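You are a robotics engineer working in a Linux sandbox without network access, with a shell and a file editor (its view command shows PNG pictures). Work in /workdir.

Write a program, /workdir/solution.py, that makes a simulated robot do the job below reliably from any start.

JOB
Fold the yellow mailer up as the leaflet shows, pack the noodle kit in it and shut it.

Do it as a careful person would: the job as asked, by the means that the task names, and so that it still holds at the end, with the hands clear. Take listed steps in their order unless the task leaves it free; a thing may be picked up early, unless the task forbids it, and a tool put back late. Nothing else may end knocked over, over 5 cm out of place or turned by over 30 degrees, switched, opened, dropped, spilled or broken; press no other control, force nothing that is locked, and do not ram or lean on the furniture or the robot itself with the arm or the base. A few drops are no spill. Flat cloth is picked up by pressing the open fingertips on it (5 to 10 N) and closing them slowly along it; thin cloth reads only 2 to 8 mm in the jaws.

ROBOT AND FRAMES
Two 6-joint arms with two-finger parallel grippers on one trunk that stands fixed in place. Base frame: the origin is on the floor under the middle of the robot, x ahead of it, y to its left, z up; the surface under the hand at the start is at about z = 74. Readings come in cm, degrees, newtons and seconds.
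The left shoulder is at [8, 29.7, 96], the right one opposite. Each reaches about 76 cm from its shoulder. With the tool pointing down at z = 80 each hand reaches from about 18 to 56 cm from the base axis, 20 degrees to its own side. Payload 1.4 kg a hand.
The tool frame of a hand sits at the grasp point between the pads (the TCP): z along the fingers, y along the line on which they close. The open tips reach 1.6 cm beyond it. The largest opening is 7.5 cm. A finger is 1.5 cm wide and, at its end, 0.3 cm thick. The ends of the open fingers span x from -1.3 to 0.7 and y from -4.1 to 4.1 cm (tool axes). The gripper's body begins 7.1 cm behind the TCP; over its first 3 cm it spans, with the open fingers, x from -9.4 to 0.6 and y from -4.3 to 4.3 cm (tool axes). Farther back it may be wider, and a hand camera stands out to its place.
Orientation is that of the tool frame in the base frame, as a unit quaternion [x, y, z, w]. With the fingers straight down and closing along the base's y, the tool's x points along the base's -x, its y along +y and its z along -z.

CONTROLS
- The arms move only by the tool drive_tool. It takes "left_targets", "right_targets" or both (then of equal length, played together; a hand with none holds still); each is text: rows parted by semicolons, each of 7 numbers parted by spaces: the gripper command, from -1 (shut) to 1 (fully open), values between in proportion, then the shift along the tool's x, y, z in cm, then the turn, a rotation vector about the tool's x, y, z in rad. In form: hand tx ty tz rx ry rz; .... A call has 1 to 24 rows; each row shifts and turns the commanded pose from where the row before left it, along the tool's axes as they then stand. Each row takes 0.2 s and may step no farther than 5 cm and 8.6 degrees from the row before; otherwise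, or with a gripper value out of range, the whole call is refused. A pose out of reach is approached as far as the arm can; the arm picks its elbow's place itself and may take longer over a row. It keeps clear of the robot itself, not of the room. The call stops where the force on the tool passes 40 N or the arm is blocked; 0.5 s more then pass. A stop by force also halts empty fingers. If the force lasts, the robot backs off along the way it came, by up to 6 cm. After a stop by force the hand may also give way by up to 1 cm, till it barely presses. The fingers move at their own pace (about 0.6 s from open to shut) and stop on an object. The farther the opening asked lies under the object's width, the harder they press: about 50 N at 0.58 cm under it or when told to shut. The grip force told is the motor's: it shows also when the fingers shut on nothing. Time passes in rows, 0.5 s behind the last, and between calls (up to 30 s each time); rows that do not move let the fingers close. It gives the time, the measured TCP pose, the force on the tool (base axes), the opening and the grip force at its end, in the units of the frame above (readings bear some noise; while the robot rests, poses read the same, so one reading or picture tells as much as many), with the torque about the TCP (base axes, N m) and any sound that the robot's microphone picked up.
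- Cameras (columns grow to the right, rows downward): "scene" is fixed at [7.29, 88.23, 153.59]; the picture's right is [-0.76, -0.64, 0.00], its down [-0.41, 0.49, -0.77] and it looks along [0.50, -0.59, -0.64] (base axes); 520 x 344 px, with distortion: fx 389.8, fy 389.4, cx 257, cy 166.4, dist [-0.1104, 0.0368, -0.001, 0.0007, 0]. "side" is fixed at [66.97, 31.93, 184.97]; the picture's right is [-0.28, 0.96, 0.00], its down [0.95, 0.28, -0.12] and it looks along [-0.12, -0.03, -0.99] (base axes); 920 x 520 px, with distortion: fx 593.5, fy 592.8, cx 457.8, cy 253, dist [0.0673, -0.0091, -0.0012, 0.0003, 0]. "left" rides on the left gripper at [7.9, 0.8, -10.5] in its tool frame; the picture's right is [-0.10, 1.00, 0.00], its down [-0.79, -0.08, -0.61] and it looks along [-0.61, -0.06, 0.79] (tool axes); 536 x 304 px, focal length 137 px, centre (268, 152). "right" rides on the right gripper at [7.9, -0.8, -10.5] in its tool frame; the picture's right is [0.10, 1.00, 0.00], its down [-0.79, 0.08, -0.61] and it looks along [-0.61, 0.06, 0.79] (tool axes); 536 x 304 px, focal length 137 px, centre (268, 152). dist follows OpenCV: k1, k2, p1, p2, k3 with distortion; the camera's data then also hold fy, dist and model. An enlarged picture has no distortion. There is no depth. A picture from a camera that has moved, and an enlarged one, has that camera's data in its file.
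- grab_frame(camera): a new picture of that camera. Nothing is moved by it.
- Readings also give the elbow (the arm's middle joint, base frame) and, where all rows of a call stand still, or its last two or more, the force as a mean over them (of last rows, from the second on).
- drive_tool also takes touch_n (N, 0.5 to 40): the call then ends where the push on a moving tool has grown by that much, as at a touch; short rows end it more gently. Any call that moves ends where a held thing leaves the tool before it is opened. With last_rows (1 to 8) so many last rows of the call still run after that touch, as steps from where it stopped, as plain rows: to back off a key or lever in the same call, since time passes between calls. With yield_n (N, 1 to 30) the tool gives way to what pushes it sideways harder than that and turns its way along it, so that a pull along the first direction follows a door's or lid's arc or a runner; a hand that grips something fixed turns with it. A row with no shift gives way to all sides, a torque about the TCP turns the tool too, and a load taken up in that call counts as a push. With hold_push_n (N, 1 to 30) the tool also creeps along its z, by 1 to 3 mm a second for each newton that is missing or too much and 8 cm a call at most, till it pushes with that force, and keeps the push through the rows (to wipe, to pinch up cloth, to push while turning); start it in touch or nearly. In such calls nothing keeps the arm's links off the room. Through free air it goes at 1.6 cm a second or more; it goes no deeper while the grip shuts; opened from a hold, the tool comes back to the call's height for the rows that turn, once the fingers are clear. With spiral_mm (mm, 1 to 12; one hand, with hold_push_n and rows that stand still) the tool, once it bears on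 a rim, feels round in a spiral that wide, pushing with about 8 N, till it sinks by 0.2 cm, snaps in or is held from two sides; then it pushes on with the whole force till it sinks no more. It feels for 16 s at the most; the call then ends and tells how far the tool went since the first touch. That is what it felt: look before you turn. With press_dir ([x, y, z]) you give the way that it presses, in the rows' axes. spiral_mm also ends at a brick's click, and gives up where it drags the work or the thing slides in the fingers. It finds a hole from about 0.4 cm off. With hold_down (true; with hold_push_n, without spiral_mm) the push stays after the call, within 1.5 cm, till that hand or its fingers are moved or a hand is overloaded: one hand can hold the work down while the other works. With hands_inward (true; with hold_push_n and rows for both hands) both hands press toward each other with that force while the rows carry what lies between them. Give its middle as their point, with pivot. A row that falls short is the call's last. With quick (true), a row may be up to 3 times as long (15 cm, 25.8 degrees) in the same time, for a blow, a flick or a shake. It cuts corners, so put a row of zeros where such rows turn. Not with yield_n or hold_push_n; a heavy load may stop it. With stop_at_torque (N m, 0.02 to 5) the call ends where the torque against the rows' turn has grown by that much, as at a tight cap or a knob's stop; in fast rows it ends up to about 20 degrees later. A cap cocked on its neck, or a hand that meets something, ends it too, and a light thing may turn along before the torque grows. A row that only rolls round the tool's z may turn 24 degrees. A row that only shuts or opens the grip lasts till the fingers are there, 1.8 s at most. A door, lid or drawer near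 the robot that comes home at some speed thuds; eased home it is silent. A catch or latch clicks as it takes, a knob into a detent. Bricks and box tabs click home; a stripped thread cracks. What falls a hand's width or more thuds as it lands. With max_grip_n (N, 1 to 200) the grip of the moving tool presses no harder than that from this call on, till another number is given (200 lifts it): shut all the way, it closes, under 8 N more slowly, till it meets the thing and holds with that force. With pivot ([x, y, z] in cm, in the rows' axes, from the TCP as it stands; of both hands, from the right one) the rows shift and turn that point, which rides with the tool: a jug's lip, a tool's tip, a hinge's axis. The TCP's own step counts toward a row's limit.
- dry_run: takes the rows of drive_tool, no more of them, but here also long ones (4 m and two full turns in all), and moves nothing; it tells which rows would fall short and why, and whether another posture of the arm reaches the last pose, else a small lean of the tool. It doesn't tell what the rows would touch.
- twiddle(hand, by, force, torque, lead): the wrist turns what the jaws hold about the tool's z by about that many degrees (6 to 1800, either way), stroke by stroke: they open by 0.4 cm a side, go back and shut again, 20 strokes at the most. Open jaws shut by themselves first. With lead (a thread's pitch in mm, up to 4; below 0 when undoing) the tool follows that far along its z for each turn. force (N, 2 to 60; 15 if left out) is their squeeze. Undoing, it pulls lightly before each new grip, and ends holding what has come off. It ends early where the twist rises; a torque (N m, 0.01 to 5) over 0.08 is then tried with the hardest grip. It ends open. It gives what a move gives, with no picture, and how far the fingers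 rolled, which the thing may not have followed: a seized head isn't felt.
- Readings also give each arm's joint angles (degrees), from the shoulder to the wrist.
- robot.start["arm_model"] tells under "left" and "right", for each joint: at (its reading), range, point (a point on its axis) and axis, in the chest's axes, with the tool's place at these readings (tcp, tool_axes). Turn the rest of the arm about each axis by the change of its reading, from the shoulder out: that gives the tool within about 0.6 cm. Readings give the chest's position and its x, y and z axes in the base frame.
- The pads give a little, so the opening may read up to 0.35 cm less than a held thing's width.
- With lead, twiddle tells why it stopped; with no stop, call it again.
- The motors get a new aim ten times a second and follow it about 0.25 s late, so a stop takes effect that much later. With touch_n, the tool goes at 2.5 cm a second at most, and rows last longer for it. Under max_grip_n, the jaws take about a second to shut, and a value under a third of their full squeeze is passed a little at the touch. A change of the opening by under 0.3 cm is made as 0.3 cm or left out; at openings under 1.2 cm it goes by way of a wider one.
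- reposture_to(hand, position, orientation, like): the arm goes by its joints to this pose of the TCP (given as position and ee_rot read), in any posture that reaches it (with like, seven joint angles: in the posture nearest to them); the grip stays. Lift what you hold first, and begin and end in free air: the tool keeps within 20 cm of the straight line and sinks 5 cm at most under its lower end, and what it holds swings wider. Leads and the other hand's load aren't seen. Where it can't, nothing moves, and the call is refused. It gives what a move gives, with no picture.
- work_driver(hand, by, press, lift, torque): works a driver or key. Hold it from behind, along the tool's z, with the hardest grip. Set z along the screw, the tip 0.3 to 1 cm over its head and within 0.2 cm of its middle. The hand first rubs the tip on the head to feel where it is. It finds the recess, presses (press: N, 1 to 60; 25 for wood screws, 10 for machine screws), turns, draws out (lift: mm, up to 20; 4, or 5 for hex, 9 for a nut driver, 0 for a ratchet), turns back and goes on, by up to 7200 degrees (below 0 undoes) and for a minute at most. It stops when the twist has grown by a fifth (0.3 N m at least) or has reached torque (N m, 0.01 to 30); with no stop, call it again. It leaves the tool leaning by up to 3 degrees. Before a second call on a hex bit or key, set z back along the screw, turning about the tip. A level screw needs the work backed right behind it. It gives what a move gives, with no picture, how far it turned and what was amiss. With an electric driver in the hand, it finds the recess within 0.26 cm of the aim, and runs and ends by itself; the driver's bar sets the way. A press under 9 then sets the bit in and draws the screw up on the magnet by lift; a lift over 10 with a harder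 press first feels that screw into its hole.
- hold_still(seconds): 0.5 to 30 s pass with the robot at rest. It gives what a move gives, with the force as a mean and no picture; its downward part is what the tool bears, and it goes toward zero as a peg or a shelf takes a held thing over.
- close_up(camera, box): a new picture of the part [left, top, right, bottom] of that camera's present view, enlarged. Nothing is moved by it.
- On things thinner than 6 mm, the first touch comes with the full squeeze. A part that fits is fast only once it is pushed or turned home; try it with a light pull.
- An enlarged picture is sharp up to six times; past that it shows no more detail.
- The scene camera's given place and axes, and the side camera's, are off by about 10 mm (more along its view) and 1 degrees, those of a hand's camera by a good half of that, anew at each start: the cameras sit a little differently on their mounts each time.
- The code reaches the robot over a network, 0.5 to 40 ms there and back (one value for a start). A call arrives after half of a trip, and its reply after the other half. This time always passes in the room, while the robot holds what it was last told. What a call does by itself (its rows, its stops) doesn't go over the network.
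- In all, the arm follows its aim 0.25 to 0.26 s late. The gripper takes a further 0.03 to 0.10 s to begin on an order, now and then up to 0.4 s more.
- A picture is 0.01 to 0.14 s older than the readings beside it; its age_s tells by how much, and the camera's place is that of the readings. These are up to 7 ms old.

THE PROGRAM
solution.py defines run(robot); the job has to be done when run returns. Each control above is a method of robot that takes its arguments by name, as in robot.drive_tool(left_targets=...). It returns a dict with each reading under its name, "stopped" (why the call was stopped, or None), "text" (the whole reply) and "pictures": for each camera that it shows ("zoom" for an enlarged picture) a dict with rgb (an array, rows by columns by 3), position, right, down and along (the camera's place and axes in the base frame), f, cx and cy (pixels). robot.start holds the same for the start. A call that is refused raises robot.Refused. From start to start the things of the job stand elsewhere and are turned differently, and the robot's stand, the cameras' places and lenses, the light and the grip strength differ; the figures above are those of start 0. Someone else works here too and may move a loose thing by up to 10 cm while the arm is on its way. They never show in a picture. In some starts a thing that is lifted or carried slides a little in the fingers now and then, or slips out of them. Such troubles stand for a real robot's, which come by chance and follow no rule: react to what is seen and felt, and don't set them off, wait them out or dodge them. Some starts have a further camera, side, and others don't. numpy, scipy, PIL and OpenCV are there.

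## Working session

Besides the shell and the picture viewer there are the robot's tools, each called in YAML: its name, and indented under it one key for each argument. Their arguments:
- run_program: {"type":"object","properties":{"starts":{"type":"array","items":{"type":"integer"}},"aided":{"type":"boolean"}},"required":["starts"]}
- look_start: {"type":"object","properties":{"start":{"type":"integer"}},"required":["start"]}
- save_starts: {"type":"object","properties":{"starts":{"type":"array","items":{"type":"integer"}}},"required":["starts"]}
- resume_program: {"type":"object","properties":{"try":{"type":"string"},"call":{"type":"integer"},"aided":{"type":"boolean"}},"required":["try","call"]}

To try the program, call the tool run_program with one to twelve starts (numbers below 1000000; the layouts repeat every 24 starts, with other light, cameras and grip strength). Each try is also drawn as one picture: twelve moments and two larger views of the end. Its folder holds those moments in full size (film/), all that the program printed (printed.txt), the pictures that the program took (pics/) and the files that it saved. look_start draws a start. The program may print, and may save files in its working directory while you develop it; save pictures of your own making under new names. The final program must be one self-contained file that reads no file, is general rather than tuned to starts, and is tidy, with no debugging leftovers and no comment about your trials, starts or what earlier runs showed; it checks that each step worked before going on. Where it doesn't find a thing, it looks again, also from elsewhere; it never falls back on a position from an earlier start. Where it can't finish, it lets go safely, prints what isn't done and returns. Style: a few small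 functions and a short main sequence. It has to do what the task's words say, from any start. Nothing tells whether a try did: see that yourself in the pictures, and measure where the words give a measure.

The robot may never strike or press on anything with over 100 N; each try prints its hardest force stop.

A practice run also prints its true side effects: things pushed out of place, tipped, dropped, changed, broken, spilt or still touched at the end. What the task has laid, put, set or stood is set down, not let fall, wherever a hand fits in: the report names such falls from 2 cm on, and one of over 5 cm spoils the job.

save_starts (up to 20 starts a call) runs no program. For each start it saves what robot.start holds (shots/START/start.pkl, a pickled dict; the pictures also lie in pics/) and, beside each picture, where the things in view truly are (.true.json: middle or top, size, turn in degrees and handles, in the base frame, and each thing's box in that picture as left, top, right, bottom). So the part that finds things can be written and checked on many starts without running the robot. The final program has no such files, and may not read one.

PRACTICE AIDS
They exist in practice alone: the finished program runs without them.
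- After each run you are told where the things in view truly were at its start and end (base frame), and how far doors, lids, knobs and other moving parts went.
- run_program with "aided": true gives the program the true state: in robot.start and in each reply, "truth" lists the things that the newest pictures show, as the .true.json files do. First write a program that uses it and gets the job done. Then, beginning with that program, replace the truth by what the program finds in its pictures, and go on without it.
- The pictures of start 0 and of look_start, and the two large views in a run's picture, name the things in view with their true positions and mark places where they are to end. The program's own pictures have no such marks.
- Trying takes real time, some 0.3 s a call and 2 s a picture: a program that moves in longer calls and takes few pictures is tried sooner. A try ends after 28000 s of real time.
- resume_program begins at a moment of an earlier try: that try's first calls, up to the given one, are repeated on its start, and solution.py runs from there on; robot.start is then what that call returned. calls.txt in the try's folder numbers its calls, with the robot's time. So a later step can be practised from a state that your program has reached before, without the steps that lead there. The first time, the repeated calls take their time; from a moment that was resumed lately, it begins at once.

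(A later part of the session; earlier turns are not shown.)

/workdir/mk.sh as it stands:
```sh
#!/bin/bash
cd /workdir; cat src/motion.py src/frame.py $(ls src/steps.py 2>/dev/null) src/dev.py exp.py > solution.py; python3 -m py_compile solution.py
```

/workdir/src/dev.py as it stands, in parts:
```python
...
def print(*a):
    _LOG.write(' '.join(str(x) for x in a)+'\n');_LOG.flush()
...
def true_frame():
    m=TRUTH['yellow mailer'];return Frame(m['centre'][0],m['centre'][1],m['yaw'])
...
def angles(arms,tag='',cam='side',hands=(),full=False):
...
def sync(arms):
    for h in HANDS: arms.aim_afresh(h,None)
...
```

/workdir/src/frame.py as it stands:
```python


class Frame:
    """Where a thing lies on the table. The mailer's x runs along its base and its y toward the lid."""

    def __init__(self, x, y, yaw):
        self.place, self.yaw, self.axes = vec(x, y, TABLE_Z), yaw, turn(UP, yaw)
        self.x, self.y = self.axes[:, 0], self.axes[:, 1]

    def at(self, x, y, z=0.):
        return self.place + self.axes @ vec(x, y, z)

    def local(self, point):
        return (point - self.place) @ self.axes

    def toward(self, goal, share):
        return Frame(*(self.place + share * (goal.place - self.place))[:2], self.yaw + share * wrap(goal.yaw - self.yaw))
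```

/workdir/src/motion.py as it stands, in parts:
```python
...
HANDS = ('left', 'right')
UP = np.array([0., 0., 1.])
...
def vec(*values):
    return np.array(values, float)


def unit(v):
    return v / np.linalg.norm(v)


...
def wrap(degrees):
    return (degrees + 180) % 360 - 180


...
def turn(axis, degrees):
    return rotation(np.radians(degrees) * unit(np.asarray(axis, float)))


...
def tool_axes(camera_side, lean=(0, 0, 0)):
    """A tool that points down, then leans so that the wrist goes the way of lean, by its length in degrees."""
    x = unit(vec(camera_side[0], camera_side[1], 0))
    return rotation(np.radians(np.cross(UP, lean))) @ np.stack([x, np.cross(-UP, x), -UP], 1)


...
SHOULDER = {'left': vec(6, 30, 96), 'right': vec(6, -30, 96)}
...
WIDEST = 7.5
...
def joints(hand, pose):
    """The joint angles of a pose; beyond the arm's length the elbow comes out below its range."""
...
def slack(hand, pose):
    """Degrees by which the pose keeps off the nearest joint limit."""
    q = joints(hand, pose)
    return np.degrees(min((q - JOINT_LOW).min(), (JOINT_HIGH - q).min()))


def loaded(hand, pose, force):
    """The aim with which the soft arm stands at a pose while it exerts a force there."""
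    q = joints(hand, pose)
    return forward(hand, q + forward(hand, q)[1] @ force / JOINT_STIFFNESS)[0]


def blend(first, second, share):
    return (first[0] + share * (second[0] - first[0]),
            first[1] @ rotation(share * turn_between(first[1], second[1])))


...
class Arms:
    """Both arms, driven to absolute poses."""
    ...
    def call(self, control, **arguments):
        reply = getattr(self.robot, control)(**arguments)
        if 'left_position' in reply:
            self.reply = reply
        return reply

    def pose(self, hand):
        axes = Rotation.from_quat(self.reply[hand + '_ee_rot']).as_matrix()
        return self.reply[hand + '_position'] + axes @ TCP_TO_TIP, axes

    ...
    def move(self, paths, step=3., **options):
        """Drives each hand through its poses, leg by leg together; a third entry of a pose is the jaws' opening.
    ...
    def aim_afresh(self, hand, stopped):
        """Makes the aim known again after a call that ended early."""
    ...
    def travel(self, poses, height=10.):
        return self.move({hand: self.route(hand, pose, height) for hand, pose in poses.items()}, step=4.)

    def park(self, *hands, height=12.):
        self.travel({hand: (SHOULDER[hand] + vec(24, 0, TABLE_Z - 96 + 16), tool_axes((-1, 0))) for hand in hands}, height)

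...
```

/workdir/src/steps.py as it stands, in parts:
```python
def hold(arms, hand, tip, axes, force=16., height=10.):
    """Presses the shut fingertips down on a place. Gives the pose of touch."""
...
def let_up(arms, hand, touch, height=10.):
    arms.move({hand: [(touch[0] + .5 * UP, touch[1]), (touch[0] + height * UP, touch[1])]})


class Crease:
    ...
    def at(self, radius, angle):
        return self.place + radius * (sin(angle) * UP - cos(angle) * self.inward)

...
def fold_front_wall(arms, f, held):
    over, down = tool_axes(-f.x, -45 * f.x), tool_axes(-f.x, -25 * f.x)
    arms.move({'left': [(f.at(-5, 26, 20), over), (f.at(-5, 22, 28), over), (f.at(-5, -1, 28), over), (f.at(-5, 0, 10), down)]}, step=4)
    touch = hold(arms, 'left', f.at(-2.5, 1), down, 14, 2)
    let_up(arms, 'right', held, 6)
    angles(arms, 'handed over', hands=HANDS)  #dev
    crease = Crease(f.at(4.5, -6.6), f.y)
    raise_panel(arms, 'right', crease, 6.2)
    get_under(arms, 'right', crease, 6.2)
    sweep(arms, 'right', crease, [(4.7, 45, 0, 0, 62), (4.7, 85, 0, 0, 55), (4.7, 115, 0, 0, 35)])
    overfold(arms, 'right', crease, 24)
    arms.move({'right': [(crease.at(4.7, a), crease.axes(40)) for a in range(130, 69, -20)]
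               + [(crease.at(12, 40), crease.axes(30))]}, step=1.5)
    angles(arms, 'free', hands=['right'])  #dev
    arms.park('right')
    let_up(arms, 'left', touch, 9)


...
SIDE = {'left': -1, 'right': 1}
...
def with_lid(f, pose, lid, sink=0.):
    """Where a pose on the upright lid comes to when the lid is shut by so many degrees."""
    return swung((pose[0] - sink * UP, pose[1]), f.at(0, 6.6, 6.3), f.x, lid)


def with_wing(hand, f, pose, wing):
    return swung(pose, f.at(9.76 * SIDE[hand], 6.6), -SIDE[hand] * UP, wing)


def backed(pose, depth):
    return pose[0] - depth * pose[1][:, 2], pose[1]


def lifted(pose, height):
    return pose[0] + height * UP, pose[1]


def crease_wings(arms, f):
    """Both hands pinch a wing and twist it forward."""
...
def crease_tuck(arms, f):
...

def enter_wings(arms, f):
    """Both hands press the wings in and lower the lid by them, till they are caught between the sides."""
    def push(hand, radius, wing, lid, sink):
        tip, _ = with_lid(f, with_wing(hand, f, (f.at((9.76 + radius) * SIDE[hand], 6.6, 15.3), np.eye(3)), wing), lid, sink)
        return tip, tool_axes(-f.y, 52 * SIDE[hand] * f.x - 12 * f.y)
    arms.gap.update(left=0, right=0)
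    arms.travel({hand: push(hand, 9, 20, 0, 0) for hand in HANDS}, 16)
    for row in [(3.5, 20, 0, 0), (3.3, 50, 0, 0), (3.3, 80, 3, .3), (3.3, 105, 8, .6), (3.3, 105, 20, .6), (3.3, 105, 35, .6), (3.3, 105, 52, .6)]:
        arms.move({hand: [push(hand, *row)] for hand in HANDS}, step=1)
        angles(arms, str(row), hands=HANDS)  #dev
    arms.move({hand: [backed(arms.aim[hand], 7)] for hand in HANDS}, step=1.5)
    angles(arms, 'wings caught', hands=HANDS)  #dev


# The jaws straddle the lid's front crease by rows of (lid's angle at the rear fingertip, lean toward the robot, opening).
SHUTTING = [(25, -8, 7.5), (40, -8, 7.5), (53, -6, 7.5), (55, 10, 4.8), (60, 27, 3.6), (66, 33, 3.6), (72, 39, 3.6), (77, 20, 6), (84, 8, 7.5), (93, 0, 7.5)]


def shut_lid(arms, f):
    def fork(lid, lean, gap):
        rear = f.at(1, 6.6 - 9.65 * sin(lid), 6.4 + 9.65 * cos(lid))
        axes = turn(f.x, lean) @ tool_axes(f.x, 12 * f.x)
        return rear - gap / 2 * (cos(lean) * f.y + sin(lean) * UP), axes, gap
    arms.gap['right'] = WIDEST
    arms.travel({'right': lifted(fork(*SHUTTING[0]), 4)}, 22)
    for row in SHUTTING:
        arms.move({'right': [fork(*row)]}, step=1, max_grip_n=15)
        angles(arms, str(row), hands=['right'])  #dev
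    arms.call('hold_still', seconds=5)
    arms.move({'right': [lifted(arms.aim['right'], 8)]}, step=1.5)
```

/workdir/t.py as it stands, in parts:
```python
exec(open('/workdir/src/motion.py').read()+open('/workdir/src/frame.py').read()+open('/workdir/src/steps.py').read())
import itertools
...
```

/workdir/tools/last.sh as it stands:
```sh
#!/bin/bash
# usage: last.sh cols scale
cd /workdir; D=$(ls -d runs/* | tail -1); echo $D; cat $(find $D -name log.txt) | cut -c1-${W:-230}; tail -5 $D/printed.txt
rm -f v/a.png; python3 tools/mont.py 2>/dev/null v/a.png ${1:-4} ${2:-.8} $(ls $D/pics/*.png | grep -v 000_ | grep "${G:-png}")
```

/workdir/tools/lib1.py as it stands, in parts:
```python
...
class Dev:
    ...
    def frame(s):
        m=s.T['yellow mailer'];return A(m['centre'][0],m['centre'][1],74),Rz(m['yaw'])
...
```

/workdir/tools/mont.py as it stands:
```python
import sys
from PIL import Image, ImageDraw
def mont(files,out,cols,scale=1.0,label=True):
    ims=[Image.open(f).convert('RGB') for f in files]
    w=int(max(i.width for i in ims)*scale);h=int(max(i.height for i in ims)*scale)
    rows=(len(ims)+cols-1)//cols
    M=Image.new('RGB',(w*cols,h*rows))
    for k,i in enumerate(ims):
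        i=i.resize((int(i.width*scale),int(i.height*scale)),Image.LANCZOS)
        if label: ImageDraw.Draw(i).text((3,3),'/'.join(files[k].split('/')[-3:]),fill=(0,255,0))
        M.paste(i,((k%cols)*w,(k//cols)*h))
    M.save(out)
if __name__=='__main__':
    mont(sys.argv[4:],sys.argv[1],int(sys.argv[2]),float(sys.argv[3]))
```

View /workdir/v/b.png

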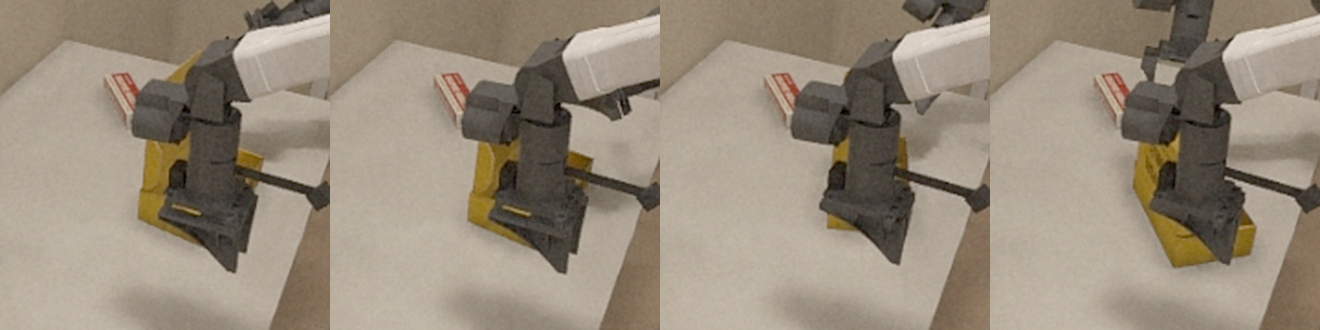

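```bash
cd /workdir; cat >> src/steps.py <<'E'


def kit_grip(kit, tilt):
    """The jaws close across the kit; the tool leans toward the kit's own x."""
    return kit.at(0, 0, 1.3), tool_axes(kit.x, tilt * kit.x)


def plan_kit_grip(kit):
    """The kit, named from its better end, and the tool's tilt with which the right hand reaches it; or None."""
    for tilt in (20, 30, 40):
        for end in (Frame(*kit.place[:2], kit.yaw + half) for half in (0, 180)):
            if min(slack('right', lifted(kit_grip(end, tilt), height)) for height in (0, 8)) > 6:
                return end, tilt
    return None


def draw_kit(arms, kit, goal):
    """Draws the kit over the table by a fingertip on its nearer end."""
    spot = min((kit.at(x, 0, 3.8) for x in (-5.5, 5.5)), key=lambda p: np.linalg.norm(p - goal))
    toward = unit((SHOULDER['right'] - spot) * (1, 1, 0))
    axes = next(axes for axes in (tool_axes(toward, tilt * toward) for tilt in range(20, 70, 5)) if slack('right', (spot + 5 * UP, axes)) > 6)
    touch = hold(arms, 'right', spot, axes, 2, 10)
    angles(arms, 'on kit', hands=['right'])  #dev
    end = vec(*goal[:2], touch[0][2]), axes
    arms.move({'right': [loaded('right', blend(touch, end, share), -2 * UP) for share in np.linspace(0, 1, 5)]}, step=1)
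    angles(arms, 'drawn', hands=['right'])  #dev
    let_up(arms, 'right', arms.pose('right'), 8)


def pack_kit(arms, kit, f):
    kit, tilt = plan_kit_grip(kit)
    grip = kit_grip(kit, tilt)
    arms.gap['right'] = WIDEST
    arms.travel({'right': lifted(grip, 7)}, 10)
    arms.move({'right': [grip, grip, grip + (0,), grip, grip]}, step=2, max_grip_n=12)
    angles(arms, 'kit gripped', hands=['right'])  #dev
    goal = kit_grip(Frame(*f.at(0, -.5)[:2], f.yaw), tilt)
    arms.move({'right': [lifted(grip, 8), lifted(goal, 11)[0] + 22 * f.x, lifted(goal, 11)][::2]} if 0 else
              {'right': [lifted(grip, 8), (lifted(goal, 11)[0] + 22 * f.x, goal[1]), lifted(goal, 11), lifted(goal, 1.2)]}, step=2)
    angles(arms, 'kit over', hands=['right'])  #dev
    arms.move({'right': [lifted(goal, -.1), goal + (WIDEST,), goal, lifted(goal, 11)]}, step=1.5)
    angles(arms, 'kit in', hands=['right'])  #dev
E
python3 - <<'E'
s=open('/workdir/src/steps.py').read()
s=s.replace("""    arms.move({'right': [lifted(grip, 8), lifted(goal, 11)[0] + 22 * f.x, lifted(goal, 11)][::2]} if 0 else
              {'right'""","    arms.move({'right'")
s=s.replace("    arms.travel({hand: push(hand, 9, 20, 0, 0) for hand in HANDS}, 16)","    arms.park(*HANDS, height=22)\n    arms.travel({hand: push(hand, 11, 20, 0, 0) for hand in HANDS}, 16)")
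open('/workdir/src/steps.py','w').write(s)
E
cat >> src/dev.py <<'E'
def true_kit(arms,cam='side'):
    _=arms.call('grab_frame',camera=cam);m=TRUTH['noodle kit'];k=Frame(m['centre'][0],m['centre'][1],m['yaw'])
    print('kit',m['centre'],m['yaw'],m.get('tilt'),'seen' if any(t['name']=='noodle kit' for t in _['truth']) else 'STALE','local',true_frame().local(k.place),wrap(2*(k.yaw-true_frame().yaw))/2);return k
E
cat > exp.py <<'E'
def main(robot):
    arms=Arms(robot);f=angles(arms,'start',hands=HANDS,full=True);sync(arms)
    S=lambda:(arms.call('grab_frame',camera='scene'),angles(arms,'x',full=True))[1]
    kit=true_kit(arms)
    if not plan_kit_grip(kit):
        draw_kit(arms,kit,vec(44,-24,78));arms.park('right');kit=true_kit(arms)
    pack_kit(arms,kit,f);arms.park('right');f=S();true_kit(arms)
    crease_wings(arms,f);arms.park('left',height=22);f=S()
    crease_tuck(arms,f);f=S()
    enter_wings(arms,f);arms.park('left');f=S()
    shut_lid(arms,f)
    arms.park(*HANDS);S();arms.call('hold_still',seconds=20);S()
E
./mk.sh
```

```text
(no output)
```

resume_program:
  try: "runs/076_start10"
  call: 349
  aided: true

```text
start 10: the program crashed; ended at 479 s after 16 calls; force stops 0; side effects: none; picture: runs/078_start10/film.png
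truly, at the start (base frame, cm): yellow mailer middle [37.1, 2.7, 74.1], turned -106.0 degrees; noodle kit middle [67.0, -23.2, 75.9], turned 130.0 degrees; yellow mailer inside top [37.5, 2.6, 74.2], turned -106.0 degrees; yellow mailer right inner wall middle [31.6, -16.9, 74.1], turned to 0.0 degrees (shut 90.0, open 0.0); yellow mailer right wall top middle [32.5, -13.7, 74.1], turned to 0.0 degrees (shut 90.0, open 0.0); yellow mailer right back ear middle [42.7, -12.7, 74.1], turned to 0.0 degrees (shut 90.0, open 0.0); yellow mailer right outer wall middle [33.4, -10.5, 74.1], turned to 0.0 degrees (shut 90.0, open 0.0); yellow mailer left front ear middle [31.5, 18.1, 74.1], turned to -0.0 degrees (shut 90.0, open 0.0); yellow mailer front wall middle [27.8, 5.3, 74.1], turned to 0.0 degrees (shut 90.0, open 0.0); yellow mailer left outer wall middle [40.8, 15.9, 74.1], turned to 0.0 degrees (shut 90.0, open 0.0); yellow mailer left wall top middle [41.7, 19.1, 74.1], turned to 0.0 degrees (shut 90.0, open 0.0); yellow mailer right lid wing middle [52.6, -14.3, 74.1], turned to 0.0 degrees (shut 90.0, open 0.0); yellow mailer left inner wall middle [42.6, 22.3, 74.1], turned to 0.0 degrees (shut 90.0, open 0.0); yellow mailer right front ear middle [24.3, -7.5, 74.1], turned to -0.0 degrees (shut 90.0, open 0.0); yellow mailer left back ear middle [49.9, 12.9, 74.1], turned to 0.0 degrees (shut 90.0, open 0.0); yellow mailer back wall middle [46.4, 0.1, 74.1], turned to -0.0 degrees (shut 90.0, open 0.0)
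truly, at the end (base frame, cm): yellow mailer middle [42.4, 0.8, 74.1], turned -99.0 degrees; noodle kit middle [66.7, -23.2, 75.9], turned 131.0 degrees; yellow mailer inside top [42.8, 0.7, 74.2], turned -99.0 degrees; yellow mailer right lid wing middle [47.4, -12.2, 87.0], turned to 1.4 degrees (shut 90.0, open 0.0); yellow mailer right wall top middle [40.8, -9.4, 80.3], turned to 87.2 degrees (shut 90.0, open 0.0); yellow mailer left wall top middle [43.9, 11.1, 80.3], turned to 82.0 degrees (shut 90.0, open 0.0); yellow mailer right outer wall middle [40.8, -9.7, 77.2], turned to 89.6 degrees (shut 90.0, open 0.0); yellow mailer right inner wall middle [40.9, -9.2, 77.3], turned to 93.0 degrees (shut 90.0, open 0.0); yellow mailer left outer wall middle [44.0, 11.3, 77.2], turned to 89.6 degrees (shut 90.0, open 0.0); yellow mailer left inner wall middle [43.9, 10.8, 77.3], turned to 97.2 degrees (shut 90.0, open 0.0); yellow mailer left lid wing middle [51.0, 11.7, 87.0], turned to 4.1 degrees (shut 90.0, open 0.0); yellow mailer front wall middle [35.9, 1.8, 77.2], turned to 90.7 degrees (shut 90.0, open 0.0); yellow mailer lid middle [49.3, -0.2, 86.8], turned to -2.2 degrees (shut 90.0, open 0.0); yellow mailer tuck flap middle [49.7, -0.3, 96.1], turned to 0.5 degrees (shut 90.0, open 0.0); yellow mailer back wall middle [48.9, -0.2, 77.2], turned to 89.3 degrees (shut 90.0, open 0.0)
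truly, parts that move: yellow mailer right inner wall turns from 90 (shut) to 0 (open) degrees: 0 at the start, 0 to 93 on the way, 93 at the end; yellow mailer right wall top turns from 90 (shut) to 0 (open) degrees: 0 at the start, 0 to 87.2 on the way, 87.2 at the end; yellow mailer right back ear turns from 90 (shut) to 0 (open) degrees: 0 at the start, 0 to 0 on the way, 0 at the end; yellow mailer right outer wall turns from 90 (shut) to 0 (open) degrees: 0 at the start, 0 to 89.6 on the way, 89.6 at the end; yellow mailer left front ear turns from 90 (shut) to 0 (open) degrees: -0 at the start, -0 to -0 on the way, -0 at the end; yellow mailer front wall turns from 90 (shut) to 0 (open) degrees: 0 at the start, 0 to 90.7 on the way, 90.7 at the end; yellow mailer left outer wall turns from 90 (shut) to 0 (open) degrees: 0 at the start, 0 to 89.6 on the way, 89.6 at the end; yellow mailer left wall top turns from 90 (shut) to 0 (open) degrees: 0 at the start, 0 to 82 on the way, 82 at the end
Traceback (most recent call last):
  File "solution.py", line 635, in run
    try: main(robot)
         ~~~~^^^^^^^
  File "solution.py", line 653, in main
    pack_kit(arms,kit,f);arms.park('right');f=S();true_kit(arms)
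    ~~~~~~~~^^^^^^^^^^^^
  File "solution.py", line 577, in pack_kit
    kit, tilt = plan_kit_grip(kit)
    ^^^^^^^^^
TypeError: cannot unpack non-iterable NoneType object
```

```bash
cd /workdir; W=200 G=scene tools/last.sh 3 .7
```

```text
runs/078_start10
#1 start: M(42.4, 0.8, 74.1, -99.0, 0) BW=89 FW=91 L=-2 LIW=97 LLW=4 LOW=90 LWT=82 RIW=93 ROW=90 RWT=87  | l tip(-27.0 -16.8 15.9) aim(-27.0 -16.8 15.9) F(1 1 -0) w2.96 | r tip(32.3 -7.3 16.0) aim(32.
kit [67.0, -23.2, 75.9] 130.0 0 seen local [19.86 28.05  0.  ] 49.0
  !slack right 4 4 [11. 69. 26. 60. -0.  0.]
#10 on kit:  | r tip(16.4 23.9 4.7) aim(16.4 23.6 4.2) F(0 2 7)
#13 drawn:  | r tip(24.4 5.0 4.4) aim(24.4 5.1 4.4) F(-1 2 -1)
kit [66.7, -23.2, 75.9] 131.0 0 seen local [19.9  27.76  0.  ] 50.0
    ~~~~~~~~^^^^^^^^^^^^
  File "solution.py", line 577, in pack_kit
    kit, tilt = plan_kit_grip(kit)
    ^^^^^^^^^
TypeError: cannot unpack non-iterable NoneType object
```

```bash
cd /workdir; python3 - <<'E'
s=open('/workdir/src/steps.py').read()
a=s.index("    touch = hold(arms, 'right', spot, axes, 2, 10)");b=s.index("def pack_kit")
s=s[:a]+'''    touch = hold(arms, 'right', spot, axes, 3, 10)
    angles(arms, 'on kit', hands=['right'])  #dev
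    start = arms.aim['right']
    for share in (.15, .5, 1):
        arms.move({'right': [(start[0] + share * (goal - spot) * (1, 1, 0), start[1])]}, step=1, hold_push_n=4, press_dir=list(-UP @ start[1]))
        angles(arms, 'drawn', hands=['right']);true_kit(arms)  #dev
    arms.aim_afresh('right', None)
    let_up(arms, 'right', arms.pose('right'), 8)


'''+s[b:]
open('/workdir/src/steps.py','w').write(s)
E
./mk.sh; python3 - <<'E'
import json,glob,numpy as np
for n in range(20):
    t=json.load(open(glob.glob(f'/workdir/shots/{n}/**/*side.true.json',recursive=True)[0]))
    T=t if isinstance(t,list) else t.get('things',t)
    k=[x for x in T if x['name']=='noodle kit'];m=[x for x in T if x['name']=='yellow mailer'][0]
    if k:
        k=k[0];d=np.array(k['centre'][:2])-(6,-30);print(n,'mailer',m['centre'][:2],m['yaw'],'kit',k['centre'][:2],k['yaw'],'D %.0f off %.0f'%(np.hypot(*d),(k['yaw']-np.degrees(np.arctan2(d[1],d[0]))+90)%180-90))
E
```

```text
0 mailer [39.9, 20.8] -85.0 kit [71.5, -6.4] 150.0 D 70 off -50
1 mailer [51.2, 14.7] 30.0 kit [54.0, -11.8] -44.0 D 51 off -65
2 mailer [46.1, 30.6] 26.0 kit [48.4, -11.9] -155.0 D 46 off 2
3 mailer [38.8, 31.9] -113.0 kit [38.3, 3.0] -150.0 D 46 off -16
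4 mailer [47.4, 7.8] 137.0 kit [34.3, -27.0] 46.0 D 28 off 40
5 mailer [47.0, 17.9] -79.0 kit [55.2, -10.6] 151.0 D 53 off -51
6 mailer [43.7, 12.8] -121.0 kit [40.1, -17.8] 86.0 D 36 off 66
7 mailer [45.9, 27.1] -62.0 kit [55.8, -16.2] -62.0 D 52 off -77
8 mailer [46.5, 18.0] -129.0 kit [46.7, -17.4] 162.0 D 43 off -35
9 mailer [35.9, 21.6] -93.0 kit [43.6, -23.1] 57.0 D 38 off 47
10 mailer [37.1, 2.7] -106.0 kit [67.0, -23.2] 130.0 D 61 off -56
11 mailer [44.4, 31.5] -133.0 kit [50.0, -8.9] 174.0 D 49 off -32
12 mailer [47.0, 31.4] 19.0 kit [46.6, -10.5] 66.0 D 45 off 40
13 mailer [43.5, 24.5] 21.0 kit [43.0, -21.6] -56.0 D 38 off -69
14 mailer [46.1, 30.4] -142.0 kit [44.3, -13.4] -52.0 D 42 off -75
15 mailer [38.1, 33.1] -91.0 kit [50.4, 0.4] 103.0 D 54 off 69
16 mailer [40.9, 16.6] -71.0 kit [43.7, -33.7] 136.0 D 38 off -38
17 mailer [37.7, 4.2] -75.0 kit [39.2, -22.9] 86.0 D 34 off 74
18 mailer [41.1, 21.1] -108.0 kit [53.3, -15.8] -18.0 D 49 off -35
19 mailer [42.7, 20.5] -60.0 kit [64.4, -8.4] 161.0 D 62 off -39
```

resume_program:
  try: "runs/076_start10"
  call: 349
  aided: true

```text
start 10: the program ran to its end; ended at 510 s after 38 calls; force stops 0; side effects: kit left dust is still touched; picture: runs/079_start10/film.png
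truly, at the start (base frame, cm): yellow mailer middle [37.1, 2.7, 74.1], turned -106.0 degrees; noodle kit middle [67.0, -23.2, 75.9], turned 130.0 degrees; yellow mailer inside top [37.5, 2.6, 74.2], turned -106.0 degrees; yellow mailer right inner wall middle [31.6, -16.9, 74.1], turned to 0.0 degrees (shut 90.0, open 0.0); yellow mailer right wall top middle [32.5, -13.7, 74.1], turned to 0.0 degrees (shut 90.0, open 0.0); yellow mailer right back ear middle [42.7, -12.7, 74.1], turned to 0.0 degrees (shut 90.0, open 0.0); yellow mailer right outer wall middle [33.4, -10.5, 74.1], turned to 0.0 degrees (shut 90.0, open 0.0); yellow mailer left front ear middle [31.5, 18.1, 74.1], turned to -0.0 degrees (shut 90.0, open 0.0); yellow mailer front wall middle [27.8, 5.3, 74.1], turned to 0.0 degrees (shut 90.0, open 0.0); yellow mailer left outer wall middle [40.8, 15.9, 74.1], turned to 0.0 degrees (shut 90.0, open 0.0); yellow mailer left wall top middle [41.7, 19.1, 74.1], turned to 0.0 degrees (shut 90.0, open 0.0); yellow mailer right lid wing middle [52.6, -14.3, 74.1], turned to 0.0 degrees (shut 90.0, open 0.0); yellow mailer left inner wall middle [42.6, 22.3, 74.1], turned to 0.0 degrees (shut 90.0, open 0.0); yellow mailer right front ear middle [24.3, -7.5, 74.1], turned to -0.0 degrees (shut 90.0, open 0.0); yellow mailer left back ear middle [49.9, 12.9, 74.1], turned to 0.0 degrees (shut 90.0, open 0.0); yellow mailer back wall middle [46.4, 0.1, 74.1], turned to -0.0 degrees (shut 90.0, open 0.0)
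truly, at the end (base frame, cm): yellow mailer middle [40.6, 21.6, 74.2], turned -132.0 degrees; noodle kit middle [42.0, -0.6, 75.9], turned -102.0 degrees; yellow mailer inside top [40.9, 21.3, 74.3], turned -132.0 degrees; yellow mailer right lid wing middle [37.5, 8.2, 87.1], turned to 1.3 degrees (shut 90.0, open 0.0); yellow mailer left lid wing middle [53.5, 26.4, 87.0], turned to 2.1 degrees (shut 90.0, open 0.0); yellow mailer left wall top middle [47.5, 29.3, 80.4], turned to 82.0 degrees (shut 90.0, open 0.0); yellow mailer left outer wall middle [47.7, 29.5, 77.3], turned to 89.6 degrees (shut 90.0, open 0.0); yellow mailer left inner wall middle [47.3, 29.1, 77.4], turned to 97.2 degrees (shut 90.0, open 0.0); yellow mailer right wall top middle [33.8, 13.8, 80.4], turned to 87.2 degrees (shut 90.0, open 0.0); yellow mailer tuck flap middle [45.5, 17.3, 96.1], turned to 1.1 degrees (shut 90.0, open 0.0); yellow mailer lid middle [45.5, 17.3, 86.8], turned to -0.3 degrees (shut 90.0, open 0.0); yellow mailer right outer wall middle [33.6, 13.6, 77.3], turned to 89.6 degrees (shut 90.0, open 0.0); yellow mailer right inner wall middle [33.9, 14.0, 77.4], turned to 92.9 degrees (shut 90.0, open 0.0); yellow mailer back wall middle [45.5, 17.2, 77.2], turned to 90.7 degrees (shut 90.0, open 0.0); leaflet middle [78.0, 49.6, 87.3], turned -91.0 degrees; yellow mailer front wall middle [35.7, 25.9, 77.3], turned to 90.6 degrees (shut 90.0, open 0.0)
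truly, parts that move: yellow mailer right inner wall turns from 90 (shut) to 0 (open) degrees: 0 at the start, 0 to 93 on the way, 92.9 at the end; yellow mailer right wall top turns from 90 (shut) to 0 (open) degrees: 0 at the start, 0 to 87.2 on the way, 87.2 at the end; yellow mailer right back ear turns from 90 (shut) to 0 (open) degrees: 0 at the start, 0 to 0 on the way, 0 at the end; yellow mailer right outer wall turns from 90 (shut) to 0 (open) degrees: 0 at the start, 0 to 89.6 on the way, 89.6 at the end; yellow mailer left front ear turns from 90 (shut) to 0 (open) degrees: -0 at the start, -0 to -0 on the way, -0 at the end; yellow mailer front wall turns from 90 (shut) to 0 (open) degrees: 0 at the start, 0 to 90.7 on the way, 90.6 at the end; yellow mailer left outer wall turns from 90 (shut) to 0 (open) degrees: 0 at the start, 0 to 89.6 on the way, 89.6 at the end; yellow mailer left wall top turns from 90 (shut) to 0 (open) degrees: 0 at the start, 0 to 82 on the way, 82 at the end
```

```bash
cd /workdir; W=200 G=scene tools/last.sh 3 .7
```

```text
runs/079_start10
#1 start: M(42.4, 0.8, 74.1, -99.0, 0) BW=89 FW=91 L=-2 LIW=97 LLW=4 LOW=90 LWT=82 RIW=93 ROW=90 RWT=87  | l tip(-27.0 -16.8 15.9) aim(-27.0 -16.8 15.9) F(1 1 -0) w2.96 | r tip(32.3 -7.3 16.0) aim(32.
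kit [67.0, -23.2, 75.9] 130.0 0 seen local [19.86 28.05  0.  ] 49.0
  !slack right 4 4 [11. 69. 26. 60. -0.  0.]
#10 on kit:  | r tip(16.5 23.9 4.6) aim(16.4 23.4 3.9) F(0 -1 5)
#12 drawn:  | r tip(17.3 22.0 4.7) aim(17.6 20.6 3.9) F(-1 4 5)
kit [66.6, -23.2, 75.9] 131.0 0 seen local [19.92 27.66  0.  ] 50.0
#15 drawn:  | r tip(19.9 16.1 4.7) aim(20.4 14.2 3.9) F(-2 4 5)
kit [61.0, -23.7, 76.0] 141.0 2 seen local [21.29 22.2   0.  ] 60.0
#18 drawn:  | r tip(23.9 6.9 4.7) aim(24.4 4.9 3.9) F(-2 4 4)
kit [51.6, -25.2, 75.9] 150.0 1 seen local [24.24 13.15  0.  ] 69.0
kit [51.5, -25.2, 75.9] 150.0 0 seen local [24.26 13.06  0.  ] 69.0
#26 kit gripped:  | r tip(24.2 13.1 1.2) aim(24.3 13.1 1.3) F(-1 1 2) w5.67
#29 kit over: M(40.2, 21.7, 74.1, -129.0, 0) BW=91 L=1  | r tip(15.1 14.3 2.5) aim(15.1 14.4 2.5) F(-1 -0 -0) w5.59
#31 kit in:  | r tip(15.2 14.4 12.0) aim(15.1 14.4 12.3) F(-1 -0 -0) w7.49
#34 x: M(40.2, 21.7, 74.1, -129.0, 0) BW=91 FW=91 LIW=97 LLW=4 LOW=90 LWT=82 RIW=93 ROW=90 RWT=87 
kit [42.0, -0.6, 75.9] -102.0 0 seen local [16.2  15.43  0.  ] 27.0
  !slack left 5 -45 [  8.  72.  14. 133.  31. 148.]
  !#36  left hand out of reach, approached as far as the arm can: row 23 (row 23: joint 4, 6 at its end (1 is at the shoulder); short by 1.8 cm and 7.0 degrees)
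#37 STOP: M(40.6, 21.6, 74.1, -132.0, 0) BW=91 FW=91 L=-0 LIW=97 LLW=2 LOW=90 LWT=82 RIW=93 ROW=90 RWT=87  | l tip(-23.4 11.1 11.2) aim(0.8 -13.6 15.9) F(3 -1 2) w5.95 | r tip(14.5 6.7 19.7) aim(45.4 
TROUBLE stop
```

```bash
cd /workdir; python3 - <<'E'
s=open('/workdir/src/steps.py').read()
a=s.index("    arms.move({'right': [lifted(grip, 8)");b=s.index("    angles(arms, 'kit over'")
s=s[:a]+'''    wide = lifted(grip, 4)[0] + max(0, 28 - f.local(kit.place)[0]) * f.x, grip[1]
    beside = lifted(goal, 8)[0] + 28 * f.x, goal[1]
    arms.move({'right': [lifted(grip, 4), wide, beside, lifted(goal, 8), lifted(goal, 1.2)]}, step=2)
'''+s[b:]
open('/workdir/src/steps.py','w').write(s)
E
cat > exp.py <<'E'
def main(robot):
    arms=Arms(robot);f=angles(arms,'start',hands=HANDS,full=True);sync(arms)
    S=lambda:(arms.call('grab_frame',camera='scene'),angles(arms,'x',full=True))[1]
    kit=true_kit(arms)
    pack_kit(arms,kit,f);arms.park('right');f=S();true_kit(arms)
    crease_wings(arms,f);arms.park('left',height=22);f=S()
    crease_tuck(arms,f);f=S()
    enter_wings(arms,f);arms.park('left');f=S()
    shut_lid(arms,f)
    arms.park(*HANDS);S();arms.call('hold_still',seconds=20);S()
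E
./mk.sh; sed -n '/^36[6-9]\|^37[0-5]/p' runs/079*/calls.txt
```

```text
366 476.6 s drive_tool
367 476.6 s grab_frame
368 476.7 s grab_frame
369 477.4 s reposture_to
370 478.8 s drive_tool
371 481.3 s drive_tool
372 481.3 s grab_frame
373 484.3 s drive_tool
374 488.4 s drive_tool
375 488.5 s grab_frame
```

resume_program:
  try: "runs/079_start10"
  call: 372
  aided: true

```text
start 10: the program ran to its end; ended at 582 s after 61 calls; force stops 0; side effects: none; picture: runs/080_start10/film.png
truly, at the start (base frame, cm): yellow mailer middle [37.1, 2.7, 74.1], turned -106.0 degrees; noodle kit middle [67.0, -23.2, 75.9], turned 130.0 degrees; yellow mailer inside top [37.5, 2.6, 74.2], turned -106.0 degrees; yellow mailer right inner wall middle [31.6, -16.9, 74.1], turned to 0.0 degrees (shut 90.0, open 0.0); yellow mailer right wall top middle [32.5, -13.7, 74.1], turned to 0.0 degrees (shut 90.0, open 0.0); yellow mailer right back ear middle [42.7, -12.7, 74.1], turned to 0.0 degrees (shut 90.0, open 0.0); yellow mailer right outer wall middle [33.4, -10.5, 74.1], turned to 0.0 degrees (shut 90.0, open 0.0); yellow mailer left front ear middle [31.5, 18.1, 74.1], turned to -0.0 degrees (shut 90.0, open 0.0); yellow mailer front wall middle [27.8, 5.3, 74.1], turned to 0.0 degrees (shut 90.0, open 0.0); yellow mailer left outer wall middle [40.8, 15.9, 74.1], turned to 0.0 degrees (shut 90.0, open 0.0); yellow mailer left wall top middle [41.7, 19.1, 74.1], turned to 0.0 degrees (shut 90.0, open 0.0); yellow mailer right lid wing middle [52.6, -14.3, 74.1], turned to 0.0 degrees (shut 90.0, open 0.0); yellow mailer left inner wall middle [42.6, 22.3, 74.1], turned to 0.0 degrees (shut 90.0, open 0.0); yellow mailer right front ear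 middle [24.3, -7.5, 74.1], turned to -0.0 degrees (shut 90.0, open 0.0); yellow mailer left back ear middle [49.9, 12.9, 74.1], turned to 0.0 degrees (shut 90.0, open 0.0); yellow mailer back wall middle [46.4, 0.1, 74.1], turned to -0.0 degrees (shut 90.0, open 0.0)
truly, at the end (base frame, cm): yellow mailer middle [43.8, 11.4, 74.1], turned -79.0 degrees; noodle kit middle [44.2, 10.0, 76.1], turned -80.0 degrees; yellow mailer inside top [44.2, 11.5, 74.2], turned -79.0 degrees; yellow mailer right lid wing middle [50.8, 1.2, 87.0], turned to 47.3 degrees (shut 90.0, open 0.0); yellow mailer tuck flap middle [47.9, 12.2, 94.5], turned to 64.8 degrees (shut 90.0, open 0.0); yellow mailer right wall top middle [45.8, 1.2, 80.3], turned to 86.9 degrees (shut 90.0, open 0.0); yellow mailer lid middle [50.3, 12.6, 86.8], turned to 0.0 degrees (shut 90.0, open 0.0); yellow mailer right inner wall middle [45.7, 1.5, 77.3], turned to 92.7 degrees (shut 90.0, open 0.0); yellow mailer right outer wall middle [45.8, 1.0, 77.2], turned to 89.6 degrees (shut 90.0, open 0.0); yellow mailer left wall top middle [41.9, 21.6, 80.3], turned to 82.0 degrees (shut 90.0, open 0.0); yellow mailer left lid wing middle [46.3, 23.1, 87.0], turned to 55.9 degrees (shut 90.0, open 0.0); yellow mailer back wall middle [50.3, 12.6, 77.2], turned to 89.8 degrees (shut 90.0, open 0.0); yellow mailer front wall middle [37.4, 10.1, 77.2], turned to 90.5 degrees (shut 90.0, open 0.0); yellow mailer left outer wall middle [41.8, 21.8, 77.2], turned to 89.6 degrees (shut 90.0, open 0.0); yellow mailer left inner wall middle [41.9, 21.3, 77.3], turned to 97.3 degrees (shut 90.0, open 0.0)
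truly, parts that move: yellow mailer right inner wall turns from 90 (shut) to 0 (open) degrees: 0 at the start, 0 to 93 on the way, 92.7 at the end; yellow mailer right wall top turns from 90 (shut) to 0 (open) degrees: 0 at the start, 0 to 87.2 on the way, 86.9 at the end; yellow mailer right back ear turns from 90 (shut) to 0 (open) degrees: 0 at the start, 0 to 0 on the way, 0 at the end; yellow mailer right outer wall turns from 90 (shut) to 0 (open) degrees: 0 at the start, 0 to 89.6 on the way, 89.6 at the end; yellow mailer left front ear turns from 90 (shut) to 0 (open) degrees: -0 at the start, -0 to -0 on the way, -0 at the end; yellow mailer front wall turns from 90 (shut) to 0 (open) degrees: 0 at the start, 0 to 90.7 on the way, 90.5 at the end; yellow mailer left outer wall turns from 90 (shut) to 0 (open) degrees: 0 at the start, 0 to 89.6 on the way, 89.6 at the end; yellow mailer left wall top turns from 90 (shut) to 0 (open) degrees: 0 at the start, 0 to 82 on the way, 82 at the end
```

```bash
cd /workdir; W=200 G=scene tools/last.sh 3 .7
```

```text
runs/080_start10
#1 start: M(42.4, 0.8, 74.1, -99.0, 0) BW=89 FW=91 L=-2 LIW=97 LLW=4 LOW=90 LWT=82 RIW=93 ROW=90 RWT=87  | l tip(-27.0 -16.8 15.9) aim(-27.0 -16.8 15.9) F(1 0 -1) w2.96 | r tip(32.3 -7.6 16.0) aim(32.
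kit [51.5, -25.2, 75.9] 150.0 0 seen local [24.26 13.06  0.  ] 69.0
#7 kit gripped:  | r tip(24.2 13.1 1.2) aim(24.3 13.1 1.3) F(1 -2 0) w5.67
  !#9  the right forearm leant on something, up to 6 N
#10 kit over: M(42.4, 0.8, 74.4, -99.0, 3)  | r tip(-0.0 -0.5 2.5) aim(0.0 -0.5 2.5) F(-0 -0 -1) w5.67
#12 kit in: M(42.4, 0.8, 74.1, -99.0, 0)  | r tip(-0.0 -0.7 12.0) aim(0.0 -0.5 12.3) F(0 -1 -1) w7.50
#15 x: M(42.4, 0.8, 74.1, -99.0, 0) BW=89 FW=91 LIW=97 LLW=4 LOW=90 LWT=82 RIW=93 ROW=90 RWT=87 
kit [41.9, -0.5, 76.1] -99.0 0 seen local [ 1.36 -0.29  0.  ] 0.0
  !slack left 4 0 [-7. 50. 45. 88. 48. 94.]
#19 wings pinched: M(41.5, 0.9, 74.1, -98.0, 0) LLW=-2 RLW=3  | l tip(-13.1 7.2 14.9) aim(-12.9 7.4 14.8) F(-1 2 -0) w0.14 | r tip(13.1 7.1 14.8) aim(13.1 7.0 14.8) F(1 -2 1) w0.14
#22 wings in: M(42.5, 0.8, 75.0, -101.0, 8) BW=87 L=11 LLW=100 RLW=99  | l tip(-8.1 3.9 15.3) aim(-9.0 3.1 14.5) F(-0 0 3) w0.16 | r tip(8.2 3.4 14.6) aim(8.8 3.7 14.5) F(1 -2 2) w0.14
#24 wings free: M(43.0, 0.5, 74.1, -99.0, 0) BW=89 L=2 LLW=56 RLW=55  | l tip(-14.1 -0.4 18.6) aim(-14.1 -0.5 18.8) F(1 1 0) w4.05 | r tip(13.6 -0.6 18.7) aim(13.7 -0.5 18.8) F(-1 1 -0) w4.04
#27 x: M(43.0, 0.5, 74.1, -99.0, 0) BW=89 FW=91 L=2 LIW=97 LLW=56 LOW=90 LWT=82 RIW=93 RLW=55 ROW=90 RWT=87 
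#30 tuck pinched: M(43.0, 0.5, 74.1, -100.0, 0) TF=5  | r tip(0.8 5.7 21.1) aim(0.9 6.2 21.3) F(1 -1 0) w0.13
#33 tuck over: M(42.8, 0.7, 74.1, -99.0, 0) BW=87 L=-22 TF=110  | r tip(1.6 10.0 19.8) aim(1.2 9.9 17.5) F(0 0 5) w0.13
#35 tuck free: BW=91 L=0 TF=66  | r tip(4.0 -0.8 22.5) aim(4.1 -0.9 22.3) F(-1 0 -0) w4.04
#37 x: M(42.8, 0.8, 74.1, -99.0, 0) BW=91 FW=90 LIW=97 LLW=56 LOW=90 LWT=82 RIW=93 RLW=55 ROW=90 RWT=87 TF=66 
#41 (3.5, 20, 0, 0):  | l tip(-13.0 5.3 15.6) aim(-13.1 5.4 15.3) F(0 -3 0) | r tip(12.9 5.0 15.6) aim(13.0 5.4 15.3) F(1 -2 0)
#43 (3.3, 50, 0, 0): RLW=57  | l tip(-11.9 4.1 15.4) aim(-12.0 4.1 15.3) F(-1 2 0) | r tip(11.8 3.9 15.2) aim(11.8 4.1 15.3) F(-0 2 0)
#45 (3.3, 80, 3, 0.3): L=3 LLW=79 RLW=84  | l tip(-10.4 3.0 14.8) aim(-10.4 2.9 14.8) F(-1 1 -0) | r tip(10.2 2.8 14.7) aim(10.2 2.9 14.8) F(1 1 -0)
#47 (3.3, 105, 8, 0.6): L=-2 LLW=97 RLW=102  | l tip(-9.2 2.2 14.1) aim(-9.0 2.3 14.2) F(-1 1 0) | r tip(8.7 2.0 14.2) aim(8.8 2.3 14.2) F(1 0 -1)
#49 (3.3, 105, 20, 0.6): RLW=99  | l tip(-8.8 0.6 13.1) aim(-9.0 0.7 13.1) F(-0 1 0) | r tip(8.7 0.5 13.0) aim(8.8 0.7 13.1) F(0 2 -1)
#51 (3.3, 105, 35, 0.6): L=2 LLW=85 RLW=86  | l tip(-8.9 -0.9 11.4) aim(-9.0 -0.8 11.4) F(-1 -1 1) | r tip(8.7 -1.1 11.4) aim(8.8 -0.8 11.4) F(0 1 -1)
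#53 (3.3, 105, 52, 0.6): L=-0 LLW=67 RLW=66  | l tip(-8.9 -2.1 9.1) aim(-9.0 -2.1 9.0) F(0 0 1) | r tip(8.8 -2.3 9.2) aim(8.8 -2.1 9.0) F(-0 0 1)
#55 wings caught: LLW=56 RLW=56  | l tip(-14.5 -3.4 12.8) aim(-14.5 -3.4 13.1) F(0 0 -1) | r tip(14.0 -3.4 13.1) aim(14.3 -3.4 13.1) F(-0 1 -1)
#58 x: M(42.9, 0.7, 74.1, -99.0, 0) BW=90 FW=90 LIW=97 LLW=56 LOW=90 LWT=82 RIW=93 RLW=56 ROW=90 RWT=87 TF=65 
  !slack right 5 -12 [ 38.  63.  14. 100. -14. -42.]
  !#59  right hand out of reach, approached as far as the arm can: row 20 (row 20: joint 4 at its end (1 is at the shoulder); short by 2.7 cm and 5.0 degrees)
#60 STOP: M(43.8, 11.4, 74.1, -79.0, 0) BW=90 FW=90 LIW=97 LLW=56 LOW=90 LWT=82 RIW=93 RLW=47 ROW=90 RWT=87 TF=65  | l tip(-20.9 -10.3 15.9) aim(-20.9 -10.0 16.0) F(1 1 -0) | r tip(7.8 1.0 18.9) aim(2
TROUBLE stop
```

```bash
cd /workdir; python3 - <<'E'
s=open('/workdir/src/steps.py').read()
a=s.index("def enter_wings");b=s.index("# The jaws straddle the lid's front")
s=s[:a]+'''def enter_wings(arms, f):
    """Each hand presses a wing in with one finger and lowers the lid with the other, till the sides hold the wings."""
    def push(hand, radius, wing, lid):
        side = SIDE[hand]
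        axes = tool_axes(-side * f.x, 52 * side * f.x) @ turn(UP, -40 * side)
        front = with_wing(hand, f, (f.at((9.76 + radius) * side, 6.6, 14.8), axes), wing)[0]
        return with_lid(f, (front + 2.1 * axes[:, 1] * np.sign(axes[:, 1] @ f.y), axes), lid)
    arms.park(*HANDS, height=22)
    arms.gap.update(left=4.2, right=4.2)
    arms.travel({hand: push(hand, 10, 20, 5) for hand in HANDS}, 16)
    for row in [(3.3, 20, 0), (3, 50, 0), (2.6, 80, 0), (2.6, 103, 3), (2.6, 103, 20), (2.6, 103, 35), (2.6, 103, 52)]:
        arms.move({hand: [push(hand, *row)] for hand in HANDS}, step=1)
        angles(arms, str(row), hands=HANDS)  #dev
    arms.move({hand: [backed(arms.aim[hand], 7)] for hand in HANDS}, step=1.5)
    angles(arms, 'wings caught', hands=HANDS)  #dev


'''+s[b:]
s=s.replace("    arms.travel({'right': lifted(fork(*SHUTTING[0]), 4)}, 22)","    arms.travel({'right': lifted(fork(*SHUTTING[0]), 1)}, 19)").replace("SHUTTING = [(25, -8, 7.5), (40, -8, 7.5),","SHUTTING = [(30, 5, 7.5), (42, 0, 7.5),")
open('/workdir/src/steps.py','w').write(s)
E
cat > exp.py <<'E'
def main(robot):
    arms=Arms(robot);f=angles(arms,'start',hands=HANDS,full=True);sync(arms)
    S=lambda:(arms.call('grab_frame',camera='scene'),angles(arms,'x',full=True))[1]
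    enter_wings(arms,f);arms.park('left');f=S()
    shut_lid(arms,f)
    arms.park(*HANDS);S();arms.call('hold_still',seconds=20);S()
E
./mk.sh; cat > t.py <<'E'
exec(open('/workdir/src/motion.py').read()+open('/workdir/src/frame.py').read()+open('/workdir/src/steps.py').read())
f=Frame(42.8,.8,-99)
for hand in HANDS:
  side=SIDE[hand];axes = tool_axes(-side * f.x, 52 * side * f.x) @ turn(UP, -40 * side)
  print(hand,(f.axes.T@axes).round(2))
  for lid in (0,25,52):
    p=with_lid(f,(f.at(8.5*side,5.5,15.8),axes),lid);print(np.degrees(joints(hand,p)).round(),slack(hand,backed(p,7)))
E
python3 t.py
```

```text
left [[ 0.47 -0.4   0.79]
 [-0.64 -0.77  0.  ]
 [ 0.6  -0.51 -0.62]]
[ -7.  59.  53.  70.  52. -46.] -6.459200742582228
[ -6.  35. 100.  23.  53. -46.] 32.68038348587926
[ -6.  30. 131. -31.  54. -47.] 26.46490842943115
right [[-0.47 -0.4  -0.79]
 [-0.64  0.77 -0.  ]
 [ 0.6   0.51 -0.62]]
[  7.  35.  99.  28. -49.  75.] 36.73678441015772
[ 10.  20. 129. -11. -41.  73.] 41.45339018854189
[ 15.  24. 151. -59. -31.  67.] 13.031579176949409
```

```bash
cd /workdir; python3 - <<'E'
s=open('/workdir/src/steps.py').read()
s=s.replace("axes = tool_axes(-side * f.x, 52 * side * f.x) @ turn(UP, -40 * side)","axes = turn(f.x, 10 - lid / 3) @ tool_axes(-side * f.x, 52 * side * f.x) @ turn(UP, -35 * side)")
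open('/workdir/src/steps.py','w').write(s)
E
./mk.sh; sed -n '/^40[6-9]\|^41[0-1]/p' runs/080*/calls.txt
```

```text
406 556.6 s drive_tool
407 556.6 s grab_frame
408 556.7 s grab_frame
409 556.7 s grab_frame
410 561.9 s drive_tool
411 564.8 s drive_tool
```

resume_program:
  try: "runs/080_start10"
  call: 409
  aided: true

```text
start 10: the program ran to its end; ended at 631 s after 54 calls; force stops 0; side effects: none; picture: runs/081_start10/film.png
truly, at the start (base frame, cm): yellow mailer middle [37.1, 2.7, 74.1], turned -106.0 degrees; noodle kit middle [67.0, -23.2, 75.9], turned 130.0 degrees; yellow mailer inside top [37.5, 2.6, 74.2], turned -106.0 degrees; yellow mailer right inner wall middle [31.6, -16.9, 74.1], turned to 0.0 degrees (shut 90.0, open 0.0); yellow mailer right wall top middle [32.5, -13.7, 74.1], turned to 0.0 degrees (shut 90.0, open 0.0); yellow mailer right back ear middle [42.7, -12.7, 74.1], turned to 0.0 degrees (shut 90.0, open 0.0); yellow mailer right outer wall middle [33.4, -10.5, 74.1], turned to 0.0 degrees (shut 90.0, open 0.0); yellow mailer left front ear middle [31.5, 18.1, 74.1], turned to -0.0 degrees (shut 90.0, open 0.0); yellow mailer front wall middle [27.8, 5.3, 74.1], turned to 0.0 degrees (shut 90.0, open 0.0); yellow mailer left outer wall middle [40.8, 15.9, 74.1], turned to 0.0 degrees (shut 90.0, open 0.0); yellow mailer left wall top middle [41.7, 19.1, 74.1], turned to 0.0 degrees (shut 90.0, open 0.0); yellow mailer right lid wing middle [52.6, -14.3, 74.1], turned to 0.0 degrees (shut 90.0, open 0.0); yellow mailer left inner wall middle [42.6, 22.3, 74.1], turned to 0.0 degrees (shut 90.0, open 0.0); yellow mailer right front ear middle [24.3, -7.5, 74.1], turned to -0.0 degrees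 (shut 90.0, open 0.0); yellow mailer left back ear middle [49.9, 12.9, 74.1], turned to 0.0 degrees (shut 90.0, open 0.0); yellow mailer back wall middle [46.4, 0.1, 74.1], turned to -0.0 degrees (shut 90.0, open 0.0)
truly, at the end (base frame, cm): yellow mailer middle [33.1, 7.8, 74.1], turned -84.0 degrees; noodle kit middle [33.5, 6.5, 76.1], turned -85.0 degrees; yellow mailer inside top [33.5, 7.9, 74.2], turned -84.0 degrees; yellow mailer left lid wing middle [37.0, 19.4, 87.1], turned to 55.2 degrees (shut 90.0, open 0.0); yellow mailer left wall top middle [32.1, 18.1, 80.3], turned to 82.0 degrees (shut 90.0, open 0.0); yellow mailer left outer wall middle [32.1, 18.4, 77.2], turned to 89.6 degrees (shut 90.0, open 0.0); yellow mailer left inner wall middle [32.1, 17.9, 77.3], turned to 97.3 degrees (shut 90.0, open 0.0); yellow mailer left back ear middle [35.8, 18.5, 77.1], turned to 89.6 degrees (shut 90.0, open 0.0); yellow mailer tuck flap middle [38.2, 8.3, 95.1], turned to 52.4 degrees (shut 90.0, open 0.0); yellow mailer lid middle [40.1, 8.5, 86.8], turned to -1.3 degrees (shut 90.0, open 0.0); yellow mailer front wall middle [26.5, 7.1, 77.2], turned to 89.3 degrees (shut 90.0, open 0.0); yellow mailer back wall middle [39.8, 8.5, 77.2], turned to 88.9 degrees (shut 90.0, open 0.0); yellow mailer right lid wing middle [39.3, -2.7, 87.1], turned to 54.4 degrees (shut 90.0, open 0.0); yellow mailer right wall top middle [34.2, -2.5, 80.3], turned to 86.9 degrees (shut 90.0, open 0.0); yellow mailer right outer wall middle [34.2, -2.7, 77.2], turned to 89.6 degrees (shut 90.0, open 0.0); yellow mailer right inner wall middle [34.2, -2.2, 77.3], turned to 92.6 degrees (shut 90.0, open 0.0)
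truly, parts that move: yellow mailer right inner wall turns from 90 (shut) to 0 (open) degrees: 0 at the start, 0 to 93 on the way, 92.6 at the end; yellow mailer right wall top turns from 90 (shut) to 0 (open) degrees: 0 at the start, 0 to 87.2 on the way, 86.9 at the end; yellow mailer right back ear turns from 90 (shut) to 0 (open) degrees: 0 at the start, 0 to 0 on the way, 0 at the end; yellow mailer right outer wall turns from 90 (shut) to 0 (open) degrees: 0 at the start, 0 to 89.6 on the way, 89.6 at the end; yellow mailer left front ear turns from 90 (shut) to 0 (open) degrees: -0 at the start, -0 to -0 on the way, -0 at the end; yellow mailer front wall turns from 90 (shut) to 0 (open) degrees: 0 at the start, 0 to 90.7 on the way, 89.3 at the end; yellow mailer left outer wall turns from 90 (shut) to 0 (open) degrees: 0 at the start, 0 to 89.6 on the way, 89.6 at the end; yellow mailer left wall top turns from 90 (shut) to 0 (open) degrees: 0 at the start, 0 to 82 on the way, 82 at the end
```

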